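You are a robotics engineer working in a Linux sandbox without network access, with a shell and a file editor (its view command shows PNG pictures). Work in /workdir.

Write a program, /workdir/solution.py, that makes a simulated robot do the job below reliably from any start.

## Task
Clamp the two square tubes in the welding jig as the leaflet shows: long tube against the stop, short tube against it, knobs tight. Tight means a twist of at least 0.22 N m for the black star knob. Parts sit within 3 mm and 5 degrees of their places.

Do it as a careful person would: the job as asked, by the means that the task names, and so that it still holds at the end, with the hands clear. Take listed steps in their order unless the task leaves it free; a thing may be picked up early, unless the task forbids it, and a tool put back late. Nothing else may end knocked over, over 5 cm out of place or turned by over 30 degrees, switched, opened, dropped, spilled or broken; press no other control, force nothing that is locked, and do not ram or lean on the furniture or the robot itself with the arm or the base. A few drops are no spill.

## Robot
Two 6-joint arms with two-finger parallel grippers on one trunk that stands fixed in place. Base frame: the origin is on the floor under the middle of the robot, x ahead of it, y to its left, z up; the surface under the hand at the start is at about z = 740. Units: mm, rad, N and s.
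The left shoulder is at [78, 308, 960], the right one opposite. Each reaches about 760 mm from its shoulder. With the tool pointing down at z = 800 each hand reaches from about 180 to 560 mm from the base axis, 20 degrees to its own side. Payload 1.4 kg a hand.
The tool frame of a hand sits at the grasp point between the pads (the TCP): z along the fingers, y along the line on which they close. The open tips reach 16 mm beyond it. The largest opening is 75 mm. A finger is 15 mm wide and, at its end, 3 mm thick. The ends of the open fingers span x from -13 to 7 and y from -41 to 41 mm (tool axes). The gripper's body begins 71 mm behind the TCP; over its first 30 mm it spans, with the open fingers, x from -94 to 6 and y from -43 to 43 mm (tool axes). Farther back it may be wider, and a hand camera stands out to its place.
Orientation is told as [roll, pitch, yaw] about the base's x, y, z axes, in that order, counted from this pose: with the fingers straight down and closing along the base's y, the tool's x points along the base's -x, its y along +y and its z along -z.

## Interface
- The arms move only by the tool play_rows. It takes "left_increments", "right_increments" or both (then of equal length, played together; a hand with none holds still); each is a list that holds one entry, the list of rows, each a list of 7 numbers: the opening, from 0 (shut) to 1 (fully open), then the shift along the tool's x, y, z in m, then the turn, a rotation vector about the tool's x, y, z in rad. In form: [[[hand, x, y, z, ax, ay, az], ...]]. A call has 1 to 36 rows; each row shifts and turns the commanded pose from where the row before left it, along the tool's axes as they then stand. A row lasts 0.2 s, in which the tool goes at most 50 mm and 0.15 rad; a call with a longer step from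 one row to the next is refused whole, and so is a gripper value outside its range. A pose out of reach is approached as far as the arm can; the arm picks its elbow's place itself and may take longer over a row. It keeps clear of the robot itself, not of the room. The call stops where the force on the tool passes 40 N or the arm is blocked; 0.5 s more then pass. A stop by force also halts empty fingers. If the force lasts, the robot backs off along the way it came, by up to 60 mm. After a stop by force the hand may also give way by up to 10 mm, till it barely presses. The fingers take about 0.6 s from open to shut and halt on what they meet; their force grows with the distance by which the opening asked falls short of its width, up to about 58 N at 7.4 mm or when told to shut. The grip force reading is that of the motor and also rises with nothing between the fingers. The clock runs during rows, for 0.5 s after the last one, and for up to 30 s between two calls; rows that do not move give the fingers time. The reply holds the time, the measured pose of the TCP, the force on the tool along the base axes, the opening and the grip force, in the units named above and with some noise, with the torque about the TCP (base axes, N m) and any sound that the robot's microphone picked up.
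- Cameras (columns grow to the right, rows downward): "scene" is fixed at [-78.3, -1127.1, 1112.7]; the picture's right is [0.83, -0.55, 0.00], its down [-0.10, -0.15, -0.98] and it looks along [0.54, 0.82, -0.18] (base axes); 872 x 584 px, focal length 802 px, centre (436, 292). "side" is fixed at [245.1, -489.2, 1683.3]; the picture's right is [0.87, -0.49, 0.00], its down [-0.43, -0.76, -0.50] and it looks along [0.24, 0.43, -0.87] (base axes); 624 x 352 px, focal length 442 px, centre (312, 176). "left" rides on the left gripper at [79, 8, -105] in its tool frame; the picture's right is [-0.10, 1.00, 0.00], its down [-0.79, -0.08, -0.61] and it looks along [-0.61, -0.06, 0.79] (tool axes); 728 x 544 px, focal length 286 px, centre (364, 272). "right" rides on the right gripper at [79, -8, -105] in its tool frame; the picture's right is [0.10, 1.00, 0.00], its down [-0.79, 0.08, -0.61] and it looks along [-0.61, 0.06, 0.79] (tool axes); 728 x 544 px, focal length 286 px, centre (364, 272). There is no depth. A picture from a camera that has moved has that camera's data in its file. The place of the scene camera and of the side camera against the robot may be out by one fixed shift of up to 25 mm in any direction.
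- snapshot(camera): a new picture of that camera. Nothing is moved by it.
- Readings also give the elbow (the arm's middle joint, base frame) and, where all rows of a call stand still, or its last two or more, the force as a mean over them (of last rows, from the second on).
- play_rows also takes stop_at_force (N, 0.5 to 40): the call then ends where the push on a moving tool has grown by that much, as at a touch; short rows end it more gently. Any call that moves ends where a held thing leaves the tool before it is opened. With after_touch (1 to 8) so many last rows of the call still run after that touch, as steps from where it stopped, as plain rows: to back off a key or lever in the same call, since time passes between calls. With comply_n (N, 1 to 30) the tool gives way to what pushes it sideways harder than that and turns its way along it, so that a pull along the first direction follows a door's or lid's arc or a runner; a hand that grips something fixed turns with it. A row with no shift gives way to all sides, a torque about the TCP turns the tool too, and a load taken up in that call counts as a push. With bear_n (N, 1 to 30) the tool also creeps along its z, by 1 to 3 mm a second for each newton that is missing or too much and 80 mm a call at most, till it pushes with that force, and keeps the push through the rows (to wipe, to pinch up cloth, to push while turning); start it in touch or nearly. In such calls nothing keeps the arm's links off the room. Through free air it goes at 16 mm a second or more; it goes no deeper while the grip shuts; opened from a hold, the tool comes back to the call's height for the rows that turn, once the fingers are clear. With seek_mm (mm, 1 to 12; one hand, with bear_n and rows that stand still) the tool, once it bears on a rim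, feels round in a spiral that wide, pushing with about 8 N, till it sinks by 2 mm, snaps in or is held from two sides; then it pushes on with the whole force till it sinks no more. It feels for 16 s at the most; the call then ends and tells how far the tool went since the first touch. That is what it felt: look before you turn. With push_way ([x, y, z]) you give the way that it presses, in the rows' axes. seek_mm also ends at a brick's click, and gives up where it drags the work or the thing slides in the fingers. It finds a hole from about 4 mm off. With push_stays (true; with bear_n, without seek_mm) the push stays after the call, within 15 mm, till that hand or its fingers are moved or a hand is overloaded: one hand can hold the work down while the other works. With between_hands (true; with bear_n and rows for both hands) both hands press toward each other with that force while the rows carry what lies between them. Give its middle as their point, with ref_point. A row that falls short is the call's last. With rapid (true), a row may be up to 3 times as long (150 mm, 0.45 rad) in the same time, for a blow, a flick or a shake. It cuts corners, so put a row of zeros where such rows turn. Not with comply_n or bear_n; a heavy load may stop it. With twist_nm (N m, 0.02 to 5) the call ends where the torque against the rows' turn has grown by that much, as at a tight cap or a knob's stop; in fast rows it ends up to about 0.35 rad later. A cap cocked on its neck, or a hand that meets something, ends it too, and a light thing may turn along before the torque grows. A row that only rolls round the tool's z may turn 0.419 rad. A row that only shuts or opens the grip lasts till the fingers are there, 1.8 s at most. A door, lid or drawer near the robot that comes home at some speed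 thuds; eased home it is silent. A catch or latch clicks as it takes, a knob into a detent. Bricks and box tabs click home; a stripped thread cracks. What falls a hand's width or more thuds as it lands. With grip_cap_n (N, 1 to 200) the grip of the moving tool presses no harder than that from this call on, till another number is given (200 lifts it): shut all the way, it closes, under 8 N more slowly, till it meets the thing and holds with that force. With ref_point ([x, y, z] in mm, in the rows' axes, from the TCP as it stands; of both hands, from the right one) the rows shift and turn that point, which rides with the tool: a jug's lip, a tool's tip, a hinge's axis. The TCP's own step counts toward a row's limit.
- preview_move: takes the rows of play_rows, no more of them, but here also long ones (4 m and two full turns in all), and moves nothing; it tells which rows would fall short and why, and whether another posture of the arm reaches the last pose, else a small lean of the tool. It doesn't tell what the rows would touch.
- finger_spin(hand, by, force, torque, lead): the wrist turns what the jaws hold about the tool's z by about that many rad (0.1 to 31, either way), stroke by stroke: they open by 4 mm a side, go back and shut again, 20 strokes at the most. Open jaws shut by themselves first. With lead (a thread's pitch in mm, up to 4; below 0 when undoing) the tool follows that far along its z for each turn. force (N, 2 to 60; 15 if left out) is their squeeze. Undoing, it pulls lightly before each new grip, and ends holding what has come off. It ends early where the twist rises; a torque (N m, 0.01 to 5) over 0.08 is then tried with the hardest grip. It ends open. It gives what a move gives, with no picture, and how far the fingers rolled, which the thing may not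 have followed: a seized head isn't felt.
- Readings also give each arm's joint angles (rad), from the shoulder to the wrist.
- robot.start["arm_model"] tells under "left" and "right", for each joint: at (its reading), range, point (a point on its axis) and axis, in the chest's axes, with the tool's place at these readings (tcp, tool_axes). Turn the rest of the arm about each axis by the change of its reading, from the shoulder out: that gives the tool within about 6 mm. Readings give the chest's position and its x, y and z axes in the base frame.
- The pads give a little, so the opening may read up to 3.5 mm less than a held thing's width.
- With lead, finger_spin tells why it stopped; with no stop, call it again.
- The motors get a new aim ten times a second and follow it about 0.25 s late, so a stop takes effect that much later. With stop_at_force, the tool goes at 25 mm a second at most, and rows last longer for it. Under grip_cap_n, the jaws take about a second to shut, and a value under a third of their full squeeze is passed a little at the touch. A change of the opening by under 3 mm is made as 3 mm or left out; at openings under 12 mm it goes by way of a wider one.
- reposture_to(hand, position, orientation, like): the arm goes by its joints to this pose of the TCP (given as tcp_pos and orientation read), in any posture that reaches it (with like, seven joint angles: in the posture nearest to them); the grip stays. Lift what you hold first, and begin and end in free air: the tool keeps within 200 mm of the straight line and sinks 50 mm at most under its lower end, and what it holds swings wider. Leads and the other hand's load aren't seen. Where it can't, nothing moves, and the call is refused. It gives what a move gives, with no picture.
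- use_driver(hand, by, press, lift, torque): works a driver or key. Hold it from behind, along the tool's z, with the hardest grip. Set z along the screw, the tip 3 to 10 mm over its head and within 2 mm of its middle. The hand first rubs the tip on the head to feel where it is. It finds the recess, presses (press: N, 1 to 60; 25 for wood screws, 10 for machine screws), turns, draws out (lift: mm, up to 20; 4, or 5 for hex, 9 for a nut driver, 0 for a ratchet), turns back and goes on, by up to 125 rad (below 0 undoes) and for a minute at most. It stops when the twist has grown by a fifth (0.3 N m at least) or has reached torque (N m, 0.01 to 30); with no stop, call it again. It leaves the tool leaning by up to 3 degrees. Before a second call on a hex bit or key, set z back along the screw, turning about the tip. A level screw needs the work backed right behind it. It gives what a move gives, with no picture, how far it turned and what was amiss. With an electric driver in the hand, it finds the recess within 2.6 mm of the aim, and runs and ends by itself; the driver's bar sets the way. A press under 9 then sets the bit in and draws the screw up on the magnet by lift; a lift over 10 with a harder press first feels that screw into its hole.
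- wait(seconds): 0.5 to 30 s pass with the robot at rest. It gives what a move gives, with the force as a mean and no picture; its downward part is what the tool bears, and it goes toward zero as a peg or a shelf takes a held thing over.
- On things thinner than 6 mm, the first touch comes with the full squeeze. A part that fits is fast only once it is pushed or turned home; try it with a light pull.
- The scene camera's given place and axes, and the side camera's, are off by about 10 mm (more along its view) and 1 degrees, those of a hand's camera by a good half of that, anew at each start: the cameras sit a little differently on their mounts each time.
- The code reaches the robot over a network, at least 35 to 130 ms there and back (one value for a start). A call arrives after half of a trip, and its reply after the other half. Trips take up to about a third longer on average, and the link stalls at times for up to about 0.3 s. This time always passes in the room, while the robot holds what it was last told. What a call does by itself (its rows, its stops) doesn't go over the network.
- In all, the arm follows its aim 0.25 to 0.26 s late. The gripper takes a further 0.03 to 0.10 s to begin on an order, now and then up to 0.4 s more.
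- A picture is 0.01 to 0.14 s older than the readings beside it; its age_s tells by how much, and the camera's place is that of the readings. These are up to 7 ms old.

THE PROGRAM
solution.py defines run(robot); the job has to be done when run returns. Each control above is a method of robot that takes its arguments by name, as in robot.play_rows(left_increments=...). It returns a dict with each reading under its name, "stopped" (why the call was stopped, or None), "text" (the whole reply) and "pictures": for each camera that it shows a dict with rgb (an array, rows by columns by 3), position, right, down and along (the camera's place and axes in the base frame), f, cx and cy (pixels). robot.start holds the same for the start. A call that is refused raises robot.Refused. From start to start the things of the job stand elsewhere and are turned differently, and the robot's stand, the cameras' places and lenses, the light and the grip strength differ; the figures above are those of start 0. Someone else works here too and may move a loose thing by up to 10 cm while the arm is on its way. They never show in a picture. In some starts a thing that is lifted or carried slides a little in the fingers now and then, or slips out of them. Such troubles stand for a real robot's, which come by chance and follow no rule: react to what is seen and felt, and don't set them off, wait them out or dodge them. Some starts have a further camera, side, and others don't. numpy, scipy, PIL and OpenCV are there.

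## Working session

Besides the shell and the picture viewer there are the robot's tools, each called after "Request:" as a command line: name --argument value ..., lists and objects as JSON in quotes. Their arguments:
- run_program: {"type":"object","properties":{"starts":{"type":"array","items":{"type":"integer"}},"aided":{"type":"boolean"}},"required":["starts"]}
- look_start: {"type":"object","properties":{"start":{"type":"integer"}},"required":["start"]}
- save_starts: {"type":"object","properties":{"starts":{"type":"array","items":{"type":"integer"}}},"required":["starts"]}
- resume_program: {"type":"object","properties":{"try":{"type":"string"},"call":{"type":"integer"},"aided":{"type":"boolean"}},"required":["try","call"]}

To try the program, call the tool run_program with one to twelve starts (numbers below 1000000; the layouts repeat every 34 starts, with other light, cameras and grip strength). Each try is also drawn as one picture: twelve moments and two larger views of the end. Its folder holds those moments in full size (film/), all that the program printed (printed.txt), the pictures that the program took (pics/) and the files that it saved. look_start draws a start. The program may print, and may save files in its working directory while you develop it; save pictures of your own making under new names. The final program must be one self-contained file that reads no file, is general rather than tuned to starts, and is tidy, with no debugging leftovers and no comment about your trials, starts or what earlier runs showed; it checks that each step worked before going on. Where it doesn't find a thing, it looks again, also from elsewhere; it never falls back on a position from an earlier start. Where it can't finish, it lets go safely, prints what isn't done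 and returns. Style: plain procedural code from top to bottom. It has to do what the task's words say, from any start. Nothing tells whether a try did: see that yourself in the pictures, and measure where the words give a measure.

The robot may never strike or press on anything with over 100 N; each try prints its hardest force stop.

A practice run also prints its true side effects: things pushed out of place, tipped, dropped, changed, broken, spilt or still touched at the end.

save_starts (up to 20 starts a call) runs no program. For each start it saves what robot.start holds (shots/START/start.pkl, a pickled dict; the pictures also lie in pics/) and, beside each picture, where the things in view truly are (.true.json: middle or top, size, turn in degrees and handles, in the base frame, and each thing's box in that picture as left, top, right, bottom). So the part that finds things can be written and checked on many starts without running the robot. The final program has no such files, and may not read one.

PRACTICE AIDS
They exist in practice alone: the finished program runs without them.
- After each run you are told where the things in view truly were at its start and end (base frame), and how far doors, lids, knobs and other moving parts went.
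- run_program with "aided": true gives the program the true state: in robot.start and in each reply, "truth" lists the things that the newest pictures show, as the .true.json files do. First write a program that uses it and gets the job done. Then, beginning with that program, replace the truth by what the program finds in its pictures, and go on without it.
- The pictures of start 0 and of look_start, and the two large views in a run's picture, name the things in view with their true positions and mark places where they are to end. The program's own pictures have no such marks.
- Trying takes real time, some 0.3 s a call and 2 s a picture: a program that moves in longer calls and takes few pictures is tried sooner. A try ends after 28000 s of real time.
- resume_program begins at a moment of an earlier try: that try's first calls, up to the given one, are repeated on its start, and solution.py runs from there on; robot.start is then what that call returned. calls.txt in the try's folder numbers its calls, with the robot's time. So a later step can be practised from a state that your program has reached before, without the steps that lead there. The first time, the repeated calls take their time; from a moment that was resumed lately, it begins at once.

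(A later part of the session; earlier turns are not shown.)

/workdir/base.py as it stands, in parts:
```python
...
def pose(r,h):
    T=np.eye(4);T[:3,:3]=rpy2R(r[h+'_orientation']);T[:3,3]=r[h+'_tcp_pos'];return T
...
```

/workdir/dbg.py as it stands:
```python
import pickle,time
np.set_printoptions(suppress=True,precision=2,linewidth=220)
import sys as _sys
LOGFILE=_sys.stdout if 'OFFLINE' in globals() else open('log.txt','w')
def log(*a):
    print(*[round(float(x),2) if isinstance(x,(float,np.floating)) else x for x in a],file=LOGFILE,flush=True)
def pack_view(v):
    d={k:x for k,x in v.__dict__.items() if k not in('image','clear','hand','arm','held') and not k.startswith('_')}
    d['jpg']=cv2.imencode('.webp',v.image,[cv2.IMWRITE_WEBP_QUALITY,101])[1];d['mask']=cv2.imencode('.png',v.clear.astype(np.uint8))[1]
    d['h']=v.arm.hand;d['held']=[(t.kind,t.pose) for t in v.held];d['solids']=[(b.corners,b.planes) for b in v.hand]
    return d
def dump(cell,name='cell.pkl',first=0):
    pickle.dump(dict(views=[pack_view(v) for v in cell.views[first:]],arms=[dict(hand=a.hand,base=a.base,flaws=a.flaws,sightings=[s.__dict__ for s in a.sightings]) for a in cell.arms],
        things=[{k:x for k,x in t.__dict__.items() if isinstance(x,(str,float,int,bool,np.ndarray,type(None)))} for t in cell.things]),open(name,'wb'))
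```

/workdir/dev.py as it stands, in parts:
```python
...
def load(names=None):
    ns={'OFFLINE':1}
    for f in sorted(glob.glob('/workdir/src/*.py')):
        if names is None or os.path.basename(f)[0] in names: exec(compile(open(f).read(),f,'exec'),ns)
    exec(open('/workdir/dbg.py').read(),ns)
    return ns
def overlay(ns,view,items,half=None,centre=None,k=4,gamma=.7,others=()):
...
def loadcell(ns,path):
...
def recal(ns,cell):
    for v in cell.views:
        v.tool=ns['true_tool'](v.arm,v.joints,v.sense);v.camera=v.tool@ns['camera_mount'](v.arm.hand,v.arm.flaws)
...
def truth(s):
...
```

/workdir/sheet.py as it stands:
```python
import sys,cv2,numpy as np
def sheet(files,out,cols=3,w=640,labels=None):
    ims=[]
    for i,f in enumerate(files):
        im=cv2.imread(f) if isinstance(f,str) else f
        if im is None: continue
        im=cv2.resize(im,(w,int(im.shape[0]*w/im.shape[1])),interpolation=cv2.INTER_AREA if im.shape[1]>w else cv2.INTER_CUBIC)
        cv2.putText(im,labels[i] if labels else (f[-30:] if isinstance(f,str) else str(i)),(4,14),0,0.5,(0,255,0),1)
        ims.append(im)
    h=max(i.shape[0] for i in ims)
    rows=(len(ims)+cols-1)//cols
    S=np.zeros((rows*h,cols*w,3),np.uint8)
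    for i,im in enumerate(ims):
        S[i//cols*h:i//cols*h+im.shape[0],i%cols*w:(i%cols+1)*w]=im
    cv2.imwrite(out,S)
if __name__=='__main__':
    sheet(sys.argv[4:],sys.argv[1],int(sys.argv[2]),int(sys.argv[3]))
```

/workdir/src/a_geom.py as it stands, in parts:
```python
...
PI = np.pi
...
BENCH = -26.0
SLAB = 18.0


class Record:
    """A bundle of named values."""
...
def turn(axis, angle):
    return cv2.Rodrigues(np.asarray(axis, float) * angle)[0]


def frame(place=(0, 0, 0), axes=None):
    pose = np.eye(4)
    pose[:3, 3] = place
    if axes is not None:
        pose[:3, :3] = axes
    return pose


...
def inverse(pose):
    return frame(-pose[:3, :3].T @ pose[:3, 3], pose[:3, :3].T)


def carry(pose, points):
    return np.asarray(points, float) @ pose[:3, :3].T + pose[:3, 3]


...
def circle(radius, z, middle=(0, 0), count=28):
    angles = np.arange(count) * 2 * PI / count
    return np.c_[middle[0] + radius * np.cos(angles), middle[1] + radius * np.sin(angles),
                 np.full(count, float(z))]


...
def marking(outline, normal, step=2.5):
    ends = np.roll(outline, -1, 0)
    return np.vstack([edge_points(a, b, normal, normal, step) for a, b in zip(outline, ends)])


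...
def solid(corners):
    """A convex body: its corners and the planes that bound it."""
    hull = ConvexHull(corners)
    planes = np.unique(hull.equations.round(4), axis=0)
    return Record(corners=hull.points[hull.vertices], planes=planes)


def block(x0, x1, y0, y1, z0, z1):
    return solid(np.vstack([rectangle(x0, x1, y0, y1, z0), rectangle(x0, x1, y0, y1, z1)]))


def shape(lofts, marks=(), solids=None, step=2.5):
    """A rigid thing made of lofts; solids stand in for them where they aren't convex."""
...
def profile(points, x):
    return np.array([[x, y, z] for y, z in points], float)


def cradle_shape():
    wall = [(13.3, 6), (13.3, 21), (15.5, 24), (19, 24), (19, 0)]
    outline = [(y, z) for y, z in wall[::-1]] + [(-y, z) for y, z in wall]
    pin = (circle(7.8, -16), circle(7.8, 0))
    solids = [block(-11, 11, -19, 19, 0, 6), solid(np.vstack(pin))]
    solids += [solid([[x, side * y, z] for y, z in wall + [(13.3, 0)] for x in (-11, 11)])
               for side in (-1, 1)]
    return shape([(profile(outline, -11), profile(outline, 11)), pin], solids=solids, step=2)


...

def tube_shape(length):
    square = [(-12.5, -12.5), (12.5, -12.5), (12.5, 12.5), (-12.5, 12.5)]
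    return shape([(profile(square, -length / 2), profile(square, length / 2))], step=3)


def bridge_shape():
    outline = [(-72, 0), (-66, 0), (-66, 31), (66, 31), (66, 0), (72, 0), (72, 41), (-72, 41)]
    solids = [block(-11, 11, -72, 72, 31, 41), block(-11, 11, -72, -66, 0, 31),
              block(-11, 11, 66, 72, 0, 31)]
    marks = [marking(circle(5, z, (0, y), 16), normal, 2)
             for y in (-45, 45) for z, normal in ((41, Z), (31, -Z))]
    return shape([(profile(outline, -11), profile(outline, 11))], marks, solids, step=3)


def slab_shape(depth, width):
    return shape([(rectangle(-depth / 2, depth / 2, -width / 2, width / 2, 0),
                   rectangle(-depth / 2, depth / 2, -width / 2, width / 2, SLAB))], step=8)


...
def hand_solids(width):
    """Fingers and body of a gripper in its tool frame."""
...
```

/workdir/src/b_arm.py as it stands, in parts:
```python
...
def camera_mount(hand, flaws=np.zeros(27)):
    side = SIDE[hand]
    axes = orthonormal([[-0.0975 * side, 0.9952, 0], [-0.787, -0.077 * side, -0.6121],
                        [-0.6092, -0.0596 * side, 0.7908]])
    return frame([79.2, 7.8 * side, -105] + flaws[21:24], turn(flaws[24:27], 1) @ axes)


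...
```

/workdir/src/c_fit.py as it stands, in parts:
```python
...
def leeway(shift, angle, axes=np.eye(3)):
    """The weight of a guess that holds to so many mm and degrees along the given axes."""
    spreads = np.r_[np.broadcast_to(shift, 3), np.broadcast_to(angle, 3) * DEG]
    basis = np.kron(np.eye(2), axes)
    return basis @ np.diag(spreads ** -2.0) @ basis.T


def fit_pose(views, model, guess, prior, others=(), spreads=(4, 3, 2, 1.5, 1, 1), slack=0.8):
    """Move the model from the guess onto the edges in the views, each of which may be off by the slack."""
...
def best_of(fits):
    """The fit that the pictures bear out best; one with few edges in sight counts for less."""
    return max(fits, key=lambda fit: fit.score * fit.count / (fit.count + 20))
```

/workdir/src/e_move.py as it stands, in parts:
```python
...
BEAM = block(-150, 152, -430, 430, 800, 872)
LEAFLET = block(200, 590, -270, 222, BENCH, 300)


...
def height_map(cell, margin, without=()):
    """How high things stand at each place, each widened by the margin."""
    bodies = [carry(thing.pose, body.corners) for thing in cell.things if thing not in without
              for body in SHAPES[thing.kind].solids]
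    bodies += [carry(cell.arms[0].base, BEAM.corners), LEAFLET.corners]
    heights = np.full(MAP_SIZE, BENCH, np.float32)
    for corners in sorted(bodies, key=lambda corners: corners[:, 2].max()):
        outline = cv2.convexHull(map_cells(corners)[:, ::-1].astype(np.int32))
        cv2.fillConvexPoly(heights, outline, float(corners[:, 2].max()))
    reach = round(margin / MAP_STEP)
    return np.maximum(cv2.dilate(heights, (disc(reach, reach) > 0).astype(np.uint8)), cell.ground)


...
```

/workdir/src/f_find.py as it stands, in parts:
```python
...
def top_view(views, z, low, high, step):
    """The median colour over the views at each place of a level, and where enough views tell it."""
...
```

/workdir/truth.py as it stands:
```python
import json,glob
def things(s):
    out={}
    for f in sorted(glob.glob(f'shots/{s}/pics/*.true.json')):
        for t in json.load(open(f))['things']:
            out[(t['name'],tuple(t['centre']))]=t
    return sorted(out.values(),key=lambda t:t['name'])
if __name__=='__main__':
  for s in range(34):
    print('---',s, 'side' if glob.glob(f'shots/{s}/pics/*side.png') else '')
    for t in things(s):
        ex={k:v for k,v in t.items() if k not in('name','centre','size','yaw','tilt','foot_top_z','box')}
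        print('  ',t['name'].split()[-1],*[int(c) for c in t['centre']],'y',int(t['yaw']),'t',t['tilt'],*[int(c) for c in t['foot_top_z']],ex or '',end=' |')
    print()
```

```bash
cd /workdir && cat > t13.py <<'EOF'
from dev import *
from sheet import sheet
ns=load();globals().update(ns)
V=pickle.load(open('geo.pkl','rb'))
def mkview(e):
    C=e['D'].copy();C[:3,3]-=[440,30,764]
    cl=np.ones((544,728),bool)
    h='left' if e.get('h','left')=='left' else 'right'
    v=Record(camera=C,focal=285.9,centre=np.array([363.5,271.5]),image=e['rgb'],clear=cl,held=[],hand=hand_solids(75),tool=C@inverse(camera_mount(h)))
    cl[200:]=False
    return v
def knob(N=6,r0=16.2,a=1.6,under=12.,sh=25.,rt=14.8,hub=10.,hole=4.1):
    n=N*8
    ang=np.arange(n)*2*PI/n;rad=r0+a*np.cos(N*ang)
    def ring(r,z):return np.c_[r*np.cos(ang),r*np.sin(ang),np.zeros(n)+z]
    top=28
    lo=ring(rad,under);hi=ring(rad,top-(top-sh)*np.clip((rad-rt)/(r0+a-rt),0,1))
    H=(circle(hub,0),circle(hub,under))
    solids=[solid(np.vstack(H)),solid(np.vstack([circle(r0-a,under),circle(r0-a,top)]))]
    for k in range(N):
        idx=(np.arange(-2,3)+8*k)%n
        solids.append(solid(np.vstack([lo[idx],hi[idx],[[0,0,under],[0,0,top]]])))
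    marks=[marking(circle(hole,top,count=12),Z,1),marking(circle(rt,top),Z,1.5)]
    return shape([(lo,hi),H],marks,solids,step=1.5)
import inspect
print(sorted(set(e['tag'] for e in V)))
vs=[mkview(e) for e in V if 'knob' in e['tag'] and '315' in e['tag']]
for N in (5,6,7):
    f=best_of(fit_pose(vs,knob(N),frame([315-440,-362,-6],turn(Z,a)),leeway(5,5)) for a in np.arange(0,2*PI/N,.15));print(N,f.score,f.pose[:3,3])
f=best_of(fit_pose(vs,knob(6),frame([315-440,-362,-6],turn(Z,a)),leeway(5,5)) for a in np.arange(0,2*PI/6,.15))
P={n:p.default for n,p in inspect.signature(knob).parameters.items()};g=f.pose
def sc(P):return fit_pose(vs,knob(**P),g,leeway(5,5),spreads=(2,1.5,1)).score
best=sc(P)
for d in(1,.5,.5,.25,.25,.12):
    for n in list(P)[1:]:
        for sg in(1,-1):
            Q=dict(P);Q[n]+=sg*d;s=sc(Q)
            if s>best+1e-4:best,P=s,Q;break
f=fit_pose(vs,knob(**P),g,leeway(5,5));print(f.score,P,f.pose[:3,3])
ims=[]
for v in vs[:4]:
    f1=fit_pose([v],knob(**P),f.pose,leeway(.8,.1),slack=0);ims.append(overlay(ns,v,[(knob(**P),f1.pose)],60,carry(f.pose,[0,0,14]),4,.5))
sheet(ims,'v/a.png',4,420)
EOF
python3 t13.py; python3 - <<'EOF'
import sys;sys.path.insert(0,'/workdir')
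import os;os.chdir('/workdir')
from truth import things
for t in things(0):print(t)
EOF
```

```text
['black star knob[ 240. -195.  757.]', 'black star knob[ 315. -332.  772.]', 'blue tube cradle[256. -78. 760.]', 'blue tube cradle[299. 418. 760.]', 'hand-1.57', 'hand0', 'hand1.57', 'long square tube[ 516. -261.  770.]', 'open0', 'open0.25', 'open0.5', 'open0.75', 'open1', 'orange end stop[665. 302. 765.]', 'plate', 'red clamp bridge[ 387. -256.  778.]', 'short square tube[ 451. -259.  770.]']
5 0.6161688730732584 [-125.13 -362.55   -6.98]
6 0.667703549037768 [-124.93 -362.57   -7.21]
7 0.5760736857203703 [-125.1  -362.58   -7.08]
0.7094858513566545 {'N': 6, 'r0': 16.2, 'a': 1.48, 'under': 12.38, 'sh': 25.5, 'rt': 15.05, 'hub': 10.12, 'hole': 4.1} [-124.78 -362.55   -7.55]
{'name': 'black star knob', 'centre': [385.0, -284.0, 772.0], 'size': [35.0, 35.0, 28.0], 'yaw': -124.0, 'tilt': 0, 'foot_top_z': [758.0, 786.0], 'box': [314, 275, 330, 294]}
{'name': 'black star knob', 'centre': [521.0, -415.0, 772.0], 'size': [35.0, 35.0, 28.0], 'yaw': 81.0, 'tilt': 0, 'foot_top_z': [758.0, 786.0], 'box': [403, 298, 422, 316]}
{'name': 'blue tube cradle', 'centre': [446.0, 432.0, 760.0], 'size': [22.0, 38.0, 40.0], 'yaw': 145.0, 'tilt': 0, 'foot_top_z': [740.0, 780.0], 'box': [210, 50, 221, 67]}
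{'name': 'blue tube cradle', 'centre': [440.0, 200.0, 762.0], 'size': [22.0, 38.0, 40.0], 'yaw': -90.0, 'tilt': 0, 'foot_top_z': [742.0, 782.0], 'box': [239, 107, 257, 123]}
{'name': 'blue tube cradle', 'centre': [520.0, 280.0, 762.0], 'size': [22.0, 38.0, 40.0], 'yaw': -90.0, 'tilt': 0, 'foot_top_z': [742.0, 782.0], 'box': [254, 75, 271, 91]}
{'name': 'blue tube cradle', 'centre': [520.0, 200.0, 762.0], 'size': [22.0, 38.0, 40.0], 'yaw': -90.0, 'tilt': 0, 'foot_top_z': [742.0, 782.0], 'box': [267, 95, 284, 112]}
{'name': 'fixture plate', 'centre': [540.0, -20.0, 781.0], 'size': [270.0, 170.0, 81.0], 'yaw': -90.0, 'tilt': 0, 'foot_top_z': [740.0, 821.0], 'box': [289, 111, 383, 219]}
{'name': 'locator rack', 'centre': [520.0, 240.0, 749.0], 'size': [160.0, 240.0, 18.0], 'yaw': -90.0, 'tilt': 0, 'foot_top_z': [740.0, 758.0], 'box': [217, 62, 322, 132]}
{'name': 'long square tube', 'centre': [714.0, -324.0, 752.0], 'size': [200.0, 25.0, 25.0], 'yaw': 103.0, 'tilt': 90, 'foot_top_z': [740.0, 765.0], 'box': [419, 199, 497, 270]}
{'name': 'orange end stop', 'centre': [754.0, 242.0, 765.0], 'size': [23.0, 23.0, 50.0], 'yaw': -154.0, 'tilt': 0, 'foot_top_z': [740.0, 790.0], 'box': [339, 53, 347, 70]}
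{'name': 'red clamp bridge', 'centre': [505.0, -282.0, 778.0], 'size': [144.0, 22.0, 41.0], 'yaw': 81.0, 'tilt': 0, 'foot_top_z': [758.0, 799.0], 'box': [352, 222, 390, 292]}
{'name': 'short square tube', 'centre': [559.0, -319.0, 770.0], 'size': [120.0, 25.0, 25.0], 'yaw': -93.0, 'tilt': 0, 'foot_top_z': [758.0, 783.0], 'box': [381, 233, 421, 288]}
{'name': 'tube board', 'centre': [514.0, -316.0, 749.0], 'size': [240.0, 280.0, 18.0], 'yaw': -93.0, 'tilt': 0, 'foot_top_z': [740.0, 758.0], 'box': [299, 201, 467, 352]}
```

View /workdir/v/a.png

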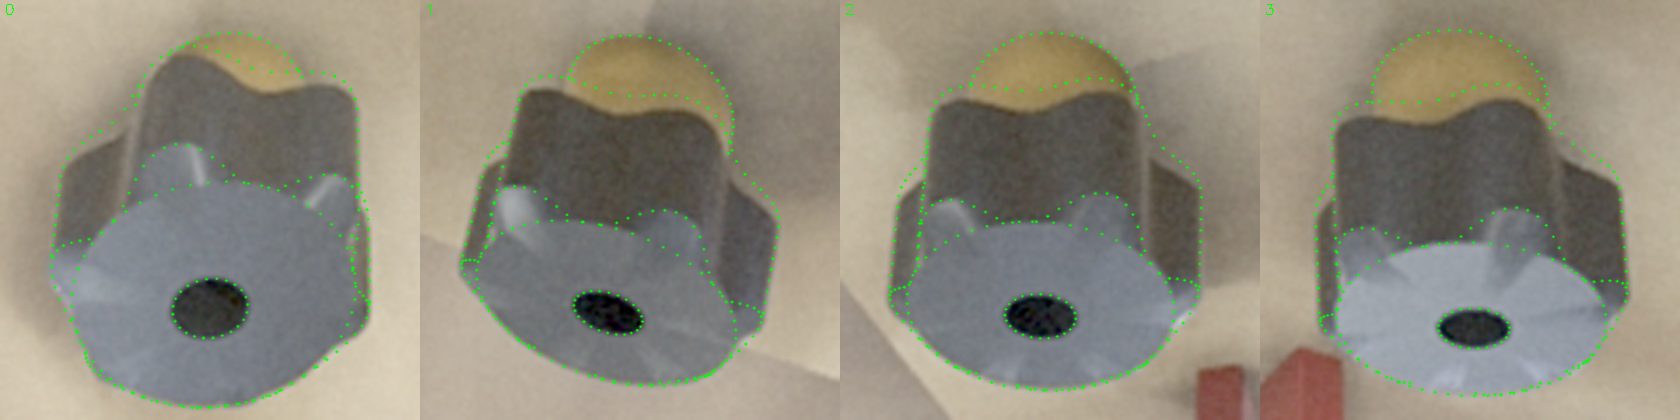

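```bash
cd /workdir && python3 - <<'EOF'
from dev import *
from truth import things
import numpy as np
for s in range(34):
    T=things(s);pl=[t for t in T if 'plate' in t['name']][0]
    print(s,'P',[int(c) for c in pl['centre'][:2]],int(pl['yaw']),' | '.join('%s %d,%d,%d y%d%s'%(k[:2],*p,y,' T%d'%t if t else '') for k,p,y,t in truth(s) if not(k=='cradle' and abs(p[2]+4)<.6 and t==0) and k!='rack'))
EOF
```

```text
0 P [540, -20] -90 kn -155,-264,6 y-124 | kn -19,-395,6 y81 | cr -94,452,-6 y145 | lo 174,-304,-14 y103 T90 | st 214,262,-1 y-154 | br -35,-262,12 y81 | sh 19,-299,4 y-93 | bo -26,-296,-17 y-93
1 P [490, 30] -90 kn -177,-217,-12 y76 | kn -133,-407,6 y56 | cr 161,328,-6 y101 | cr -123,433,-6 y-162 | lo 81,-316,4 y-97 | st 60,260,1 y-90 | br -48,-300,12 y-97 | sh 16,-308,4 y-97 | bo -28,-303,-17 y-97
2 P [540, 180] -90 kn -205,-232,-12 y43 | kn -143,-374,6 y-80 | cr -209,86,-6 y180 | cr -190,298,-6 y-56 | lo 80,-295,4 y-90 | st 60,260,1 y-90 | br -44,-253,12 y83 | sh 15,-295,4 y-90 | bo -30,-295,-17 y-90
3 P [440, 30] -90 kn -200,-225,-9 y83 T90 | kn -125,-362,6 y-104 | cr -141,388,-6 y-158 | cr -184,-108,-6 y110 | lo 76,-291,4 y-92 | st 225,272,-1 y-33 | br -53,-286,12 y-92 | sh 11,-289,4 y-92 | bo -33,-287,-17 y-92
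4 P [490, 80] -90 kn -141,-238,6 y113 | kn -94,-457,-9 y177 T90 | cr -221,200,-6 y166 | cr -133,370,-9 y7 T52 | lo 119,-314,2 y-119 T17 | st 216,257,-1 y-2 | br -50,-294,12 y-92 | sh 8,-319,4 y94 | bo -30,-295,-17 y-92
5 P [540, 130] -90 kn -108,-186,6 y-48 | kn -151,-321,6 y11 | cr -87,378,-15 y-74 T90 | cr -173,370,-6 y-130 | lo 142,-274,-2 y67 T13 | st 147,300,-15 y92 T90 | br -46,-289,12 y-89 | sh 19,-288,4 y-89 | bo -26,-288,-17 y-89
6 P [540, 80] -90 kn -112,-199,6 y23 | kn -148,-394,6 y22 | cr -69,380,-15 y-60 T90 | lo 141,-309,-1 y-26 T8 | st 148,313,-15 y88 T90 | br -46,-303,12 y-88 | sh 7,-305,4 y-94 | bo -38,-302,-17 y-94
7 P [490, -20] -90 kn -208,-278,-9 y-90 T90 | kn -222,-343,-12 y89 | cr -197,334,-6 y-25 | cr 43,386,-6 y27 | lo 91,-287,4 y92 | st 60,260,1 y-90 | br -46,-299,12 y-91 | sh 19,-300,4 y-91 | bo -26,-299,-17 y-91
8 P [390, 30] -90 kn -157,-240,6 y-25 | kn -91,-409,6 y-93 | cr 87,401,-6 y-11 | cr -182,313,-6 y47 | lo 87,-289,4 y-65 | st 214,266,-1 y174 | br -56,-289,12 y-84 | sh 9,-282,4 y-84 | bo -36,-287,-17 y-84
9 P [440, 30] -90 kn -160,-248,6 y-125 | kn -29,-394,6 y146 | cr -115,435,-6 y73 | cr -135,-107,-6 y125 | lo 149,-304,0 y-153 T8 | st 60,260,1 y-90 | br -45,-285,12 y-93 | sh 20,-288,4 y-93 | bo -25,-286,-17 y-93
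10 P [440, 80] -90 kn -195,-229,-12 y-129 | kn -66,-393,6 y-162 | cr -161,392,-6 y75 | cr -203,312,-6 y107 | lo 128,-274,0 y125 T11 | st 150,299,-15 y-95 T90 | br -55,-283,12 y-91 | sh 10,-285,4 y-91 | bo -35,-284,-17 y-91
11 P [540, 130] -90 kn -155,-226,6 y-50 | kn -156,-331,6 y-119 | cr -115,413,-6 y-104 | cr -196,336,-6 y-86 | lo 76,-306,4 y-91 | st 60,260,1 y-90 | br -48,-255,12 y-75 | sh 11,-304,4 y-91 | bo -34,-303,-17 y-91
12 P [540, 80] -90 kn -142,-199,6 y-109 | kn -206,-321,-12 y90 | cr -191,341,-6 y106 | cr 66,378,-6 y18 | lo 87,-284,4 y-92 | st 60,260,1 y-90 | br -43,-279,12 y-92 | sh 22,-281,4 y-92 | bo -23,-280,-17 y-92
13 P [440, 30] -90 kn -174,-240,6 y123 | kn -103,-429,-10 y138 T13 | cr 50,378,-6 y-2 | cr -110,393,-6 y169 | lo 137,-258,-1 y130 T10 | st 60,260,1 y-90 | br -63,-302,12 y108 | sh 8,-291,4 y-88 | bo -37,-293,-17 y-88
14 P [540, 80] -90 kn -125,-196,6 y35 | kn -233,-365,-9 y-93 T90 | cr 46,383,-6 y62 | cr -183,367,-6 y10 | lo 46,-285,4 y-89 | st 60,260,1 y-90 | br -77,-330,12 y82 | sh -14,-316,4 y-104 | bo -64,-286,-17 y-89
15 P [540, 180] -90 kn -166,-266,6 y-7 | kn -163,-328,6 y114 | cr -174,359,-6 y76 | cr -75,421,-6 y35 | lo 80,-295,4 y-90 | st 60,260,1 y-90 | br -57,-332,12 y-70 | sh 15,-295,4 y-90 | bo -30,-295,-17 y-90
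16 P [440, 130] -90 kn -207,-261,-12 y-43 | kn -143,-438,-11 y168 T61 | cr 185,312,-6 y-114 | cr -187,347,-6 y-139 | lo 84,-307,4 y-92 | st 60,260,1 y-90 | br -30,-312,12 y93 | sh 19,-305,4 y-92 | bo -26,-304,-17 y-92
17 P [390, 130] -90 kn -105,-222,6 y-154 | kn -26,-390,6 y-150 | cr -202,384,-6 y142 | cr -111,367,-9 y167 T52 | lo 154,-301,-2 y131 T8 | st 51,398,-1 y-31 | br -50,-279,12 y-94 | sh 15,-283,4 y-94 | bo -30,-280,-17 y-94
18 P [490, -20] -90 kn -99,-209,6 y-42 | kn -159,-369,6 y156 | cr -172,366,-6 y-180 | cr -9,398,-6 y164 | lo 155,-310,-2 y-52 T9 | st 234,258,-1 y-24 | br -56,-341,12 y119 | sh 18,-305,4 y-90 | bo -27,-304,-17 y-90
19 P [540, 130] -90 kn -198,-218,-12 y100 | kn -113,-405,6 y-61 | cr -6,401,-6 y-134 | cr -157,394,-6 y119 | lo 80,-295,4 y-90 | st 60,260,1 y-90 | br -50,-295,12 y-90 | sh 15,-295,4 y-90 | bo -30,-295,-17 y-90
20 P [440, 130] -90 kn -110,-208,6 y138 | kn -175,-377,6 y-72 | cr -187,383,-6 y-34 | cr -89,410,-6 y32 | lo 142,-327,-1 y-161 T8 | st 60,260,1 y-90 | br -59,-293,12 y-99 | sh 5,-304,4 y-99 | bo -39,-296,-17 y-99
21 P [440, 180] -90 kn -186,-264,-10 y149 T66 | kn -126,-400,6 y-31 | cr 131,364,-6 y-52 | cr -8,424,-6 y161 | lo 154,-287,-2 y-138 T8 | st 60,260,1 y-90 | br -50,-295,12 y-90 | sh 15,-295,4 y-90 | bo -30,-295,-17 y-90
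22 P [440, 180] -90 kn -214,-224,-12 y150 | kn -140,-412,6 y-2 | cr -84,406,-6 y26 | cr 140,341,-6 y-15 | lo 80,-295,4 y-90 | st 60,260,1 y-90 | br -50,-295,12 y-90 | sh 15,-295,4 y-90 | bo -30,-295,-17 y-90
23 P [490, 130] -90 kn -147,-213,6 y161 | kn -137,-360,6 y-130 | cr -145,390,-6 y72 | cr 223,300,-6 y-50 | lo 142,-239,-1 y-158 T8 | st 150,280,-14 y-93 T90 | br -56,-296,12 y-90 | sh 9,-296,4 y-90 | bo -36,-296,-17 y-90
24 P [440, 180] -90 kn -230,-253,-12 y-16 T180 | kn -214,-315,-12 y59 | cr -106,413,-6 y175 | cr 84,419,-6 y163 | lo 83,-303,4 y-91 | st 60,260,1 y-90 | br -47,-300,12 y-91 | sh 18,-301,4 y-91 | bo -27,-300,-17 y-91
25 P [440, 80] -90 kn -199,-247,-12 y176 | kn -181,-352,-10 y-95 T13 | cr -50,401,-6 y66 | cr -107,386,-6 y173 | lo 79,-286,4 y-84 | st 206,295,-1 y-78 | br -50,-300,12 y-84 | sh 15,-293,4 y-84 | bo -30,-297,-17 y-84
26 P [390, 130] -90 kn -156,-218,6 y-11 | kn -184,-378,-10 y-99 T12 | cr -134,397,-6 y-130 | cr -75,381,-6 y3 | lo 127,-312,1 y113 T16 | st 151,355,-1 y-99 | br -58,-260,12 y-75 | sh 17,-303,4 y-90 | bo -28,-303,-17 y-90
27 P [440, 80] -90 kn -144,-227,6 y15 | kn -120,-398,6 y-167 | cr 171,354,-6 y-96 | cr -176,363,-6 y113 | lo 141,-319,-14 y86 | st 60,260,1 y-90 | br -65,-281,12 y-88 | sh -7,-271,4 y-83 | bo -45,-281,-17 y-88
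28 P [540, 30] -90 kn -162,-208,6 y-117 | kn -150,-386,6 y38 | cr -102,406,-6 y89 | lo 133,-288,-1 y43 T9 | st 252,258,-1 y2 | br -59,-290,12 y-90 | sh 6,-291,4 y-90 | bo -39,-290,-17 y-90
29 P [490, 130] -90 kn -209,-212,-12 y139 | kn -185,-348,-11 y-154 T61 | cr -183,316,-6 y60 | lo 84,-281,4 y-91 | st 15,381,-1 y116 | br -46,-280,12 y-91 | sh 19,-280,4 y-91 | bo -26,-280,-17 y-91
30 P [440, 80] -90 kn -147,-232,6 y-89 | kn -147,-476,-12 y10 T180 | cr -50,403,-6 y-116 | cr -127,369,-9 y23 T52 | lo 141,-292,0 y-24 T8 | st 60,260,1 y-90 | br -51,-299,12 y-90 | sh 14,-299,4 y-90 | bo -31,-299,-17 y-90
31 P [440, 30] -90 kn -211,-267,-12 y175 | kn -207,-345,-9 y81 T90 | cr -170,325,-6 y173 | cr -26,391,-6 y-128 | lo 80,-295,4 y-90 | st 60,260,1 y-90 | br -63,-308,12 y128 | sh 15,-295,4 y-90 | bo -30,-295,-17 y-90
32 P [390, 180] -90 kn -193,-248,-12 y-72 | kn -205,-317,-12 y81 | cr 8,428,-6 y-122 | cr -186,318,-6 y103 | lo 143,-295,-14 y-88 T90 | st 186,319,-1 y54 | br -50,-295,12 y-90 | sh 15,-295,4 y-90 | bo -30,-295,-17 y-90
33 P [440, -20] -90 kn -114,-218,6 y-147 | kn -109,-380,6 y-115 | cr 8,411,-6 y48 | cr -124,432,-6 y159 | lo 106,-265,3 y-55 T15 | st 156,297,-1 y-152 | br -59,-287,12 y-87 | sh 6,-283,4 y-87 | bo -39,-286,-17 y-87
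```

```bash
cd /workdir && df -h . | tail -1 && python3 - <<'EOF'
import re
p='src/a_geom.py';s=open(p).read()
a=s.index('def cradle_shape');b=s.index('def tube_shape')
s=s[:a]+'''def pin_lofts():
    return [(circle(7.8, -14.5), circle(7.8, 0)), (circle(6.3, -PIN), circle(7.8, -14.5))]


def cradle_shape():
    wall = [(13.1, 8), (13.1, 20.4), (14.8, 24), (19, 24), (19, 0)]
    outline = wall[::-1] + [(-y, z) for y, z in wall]
    solids = [block(-11, 11, -19, 19, 0, 8), solid(np.vstack(sum(pin_lofts(), ())))]
    solids += [solid([[x, side * y, z] for y, z in wall + [(13.1, 0)] for x in (-11, 11)]) for side in (-1, 1)]
    return shape([(profile(outline, -11), profile(outline, 11)), *pin_lofts()], solids=solids, step=2)


def stop_shape():
    body = (circle(11.5, 0), circle(11.5, 34))
    return shape([body, *pin_lofts()], solids=[solid(np.vstack(body)), solid(np.vstack(sum(pin_lofts(), ())))])


def knob_shape():
    radii = 16.2 + 1.5 * np.cos(np.arange(36) * PI / 3)
    star = circle(1, 0, count=36) * radii[:, None]
    under, over = star + 14 * Z, star + np.outer(np.minimum(43 - radii, 28), Z)
    hub = (circle(10, 0), circle(10, 14))
    solids = [solid(np.vstack(hub)), solid(np.vstack([circle(14.5, 14, count=12), circle(14.5, 28, count=12)]))]
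    solids += [solid(np.vstack([ring[(lobe + np.array([-1, 0, 1, 17, 18, 19])) % 36] for ring in (under, over)]))
               for lobe in (0, 6, 12)]
    marks = [marking(circle(4.1, 28, count=12), Z), marking(circle(4.6, 0, count=12), -Z), marking(circle(15, 28), Z)]
    return shape([(under, over), hub], marks, solids)


'''+s[b:]
a=s.index('def bridge_shape');b=s.index('def slab_shape')
s=s[:a]+'''def bridge_shape():
    outline = [(-72, 0), (-64.5, 0), (-64.5, 33), (64.5, 33), (64.5, 0), (72, 0), (72, 41), (-72, 41)]
    solids = [block(-11, 11, -72, 72, 33, 41), block(-11, 11, -72, -64.5, 0, 33), block(-11, 11, 64.5, 72, 0, 33)]
    marks = [marking(circle(4.6, z, (0, y), 16), normal, 2) for y in (-45, 45) for z, normal in ((41, Z), (33, -Z))]
    return shape([(profile(outline, -11), profile(outline, 11))], marks, solids, step=3)


'''+s[b:]
s=s.replace("SLAB = 18.0\n","SLAB = 18.0\nPIN = 16.0\n")
open(p,'w').write(s)
p='src/e_move.py';s=open(p).read()
s=s.replace("LEAFLET = block(200, 590, -270, 222, BENCH, 300)\n","").replace("LEAFLET.corners",'SHAPES["leaflet"].corners')
open(p,'w').write(s)
EOF
cat t10.py; cat > t14.py <<'EOF'
from dev import *
from sheet import sheet
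ns=load();globals().update(ns)
ims=[];labs=[]
for path in sys.argv[1:]:
    c=loadcell(ns,f'{path}/cell.pkl')
    if os.path.exists(f'{path}/flaws.pkl'):
        for arm,f in zip(c.arms,pickle.load(open(f'{path}/flaws.pkl','rb'))):arm.flaws=f
        recal(ns,c)
    im,valid=top_view(c.views,-8,WORK_LOW,WORK_HIGH,2.5)
    im=np.where(valid[...,None],im,0)[::-1,::-1,::-1].astype(np.uint8);ims.append(np.ascontiguousarray(im));labs.append(path[-8:])
sheet(ims,'v/a.png',2,800,labs)
EOF
python3 t14.py runs/009_start{38,39,40,50,58,62,66,19}
```

```text
/dev/vda        252G  2.9G   79G   4% /
from dev import *
from sheet import sheet
import warnings;warnings.simplefilter('ignore')
ns=load();globals().update(ns)
ims=[]
for s in (38,39,40,50,58,62,66,19):
    c=loadcell(ns,f'runs/009_start{s}/cell.pkl');fl=pickle.load(open(f'runs/009_start{s}/flaws.pkl','rb'))
    for arm,f in zip(c.arms,fl):arm.flaws=f
    recal(ns,c)
    lo,hi=np.array([-300,-560.]),np.array([320,560.]);L=[]
    gx,gy=np.meshgrid(np.arange(lo[0],hi[0],2),np.arange(lo[1],hi[1],2),indexing='ij')
    for v in c.views:
        f,ok=flatten(v,5,lo,hi,2);e=v.camera[:3,3];d=np.sqrt((gx-e[0])**2+(gy-e[1])**2+(e[2]-5)**2)
        ok&=((e[2]-5)/d>.5)&(d<480);f[~ok]=np.nan;L.append(f)
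    L=np.array(L);m=np.nan_to_num(np.nanmedian(L,0));n=(~np.isnan(L[...,0])).sum(0)
    im=np.clip(255*(m[::-1,::-1,::-1]/255)**.8,0,255).astype(np.uint8).copy();im[(n<3)[::-1,::-1]]//=2
    ims.append(im)
sheet(ims,'v/a.png',2,840)
```

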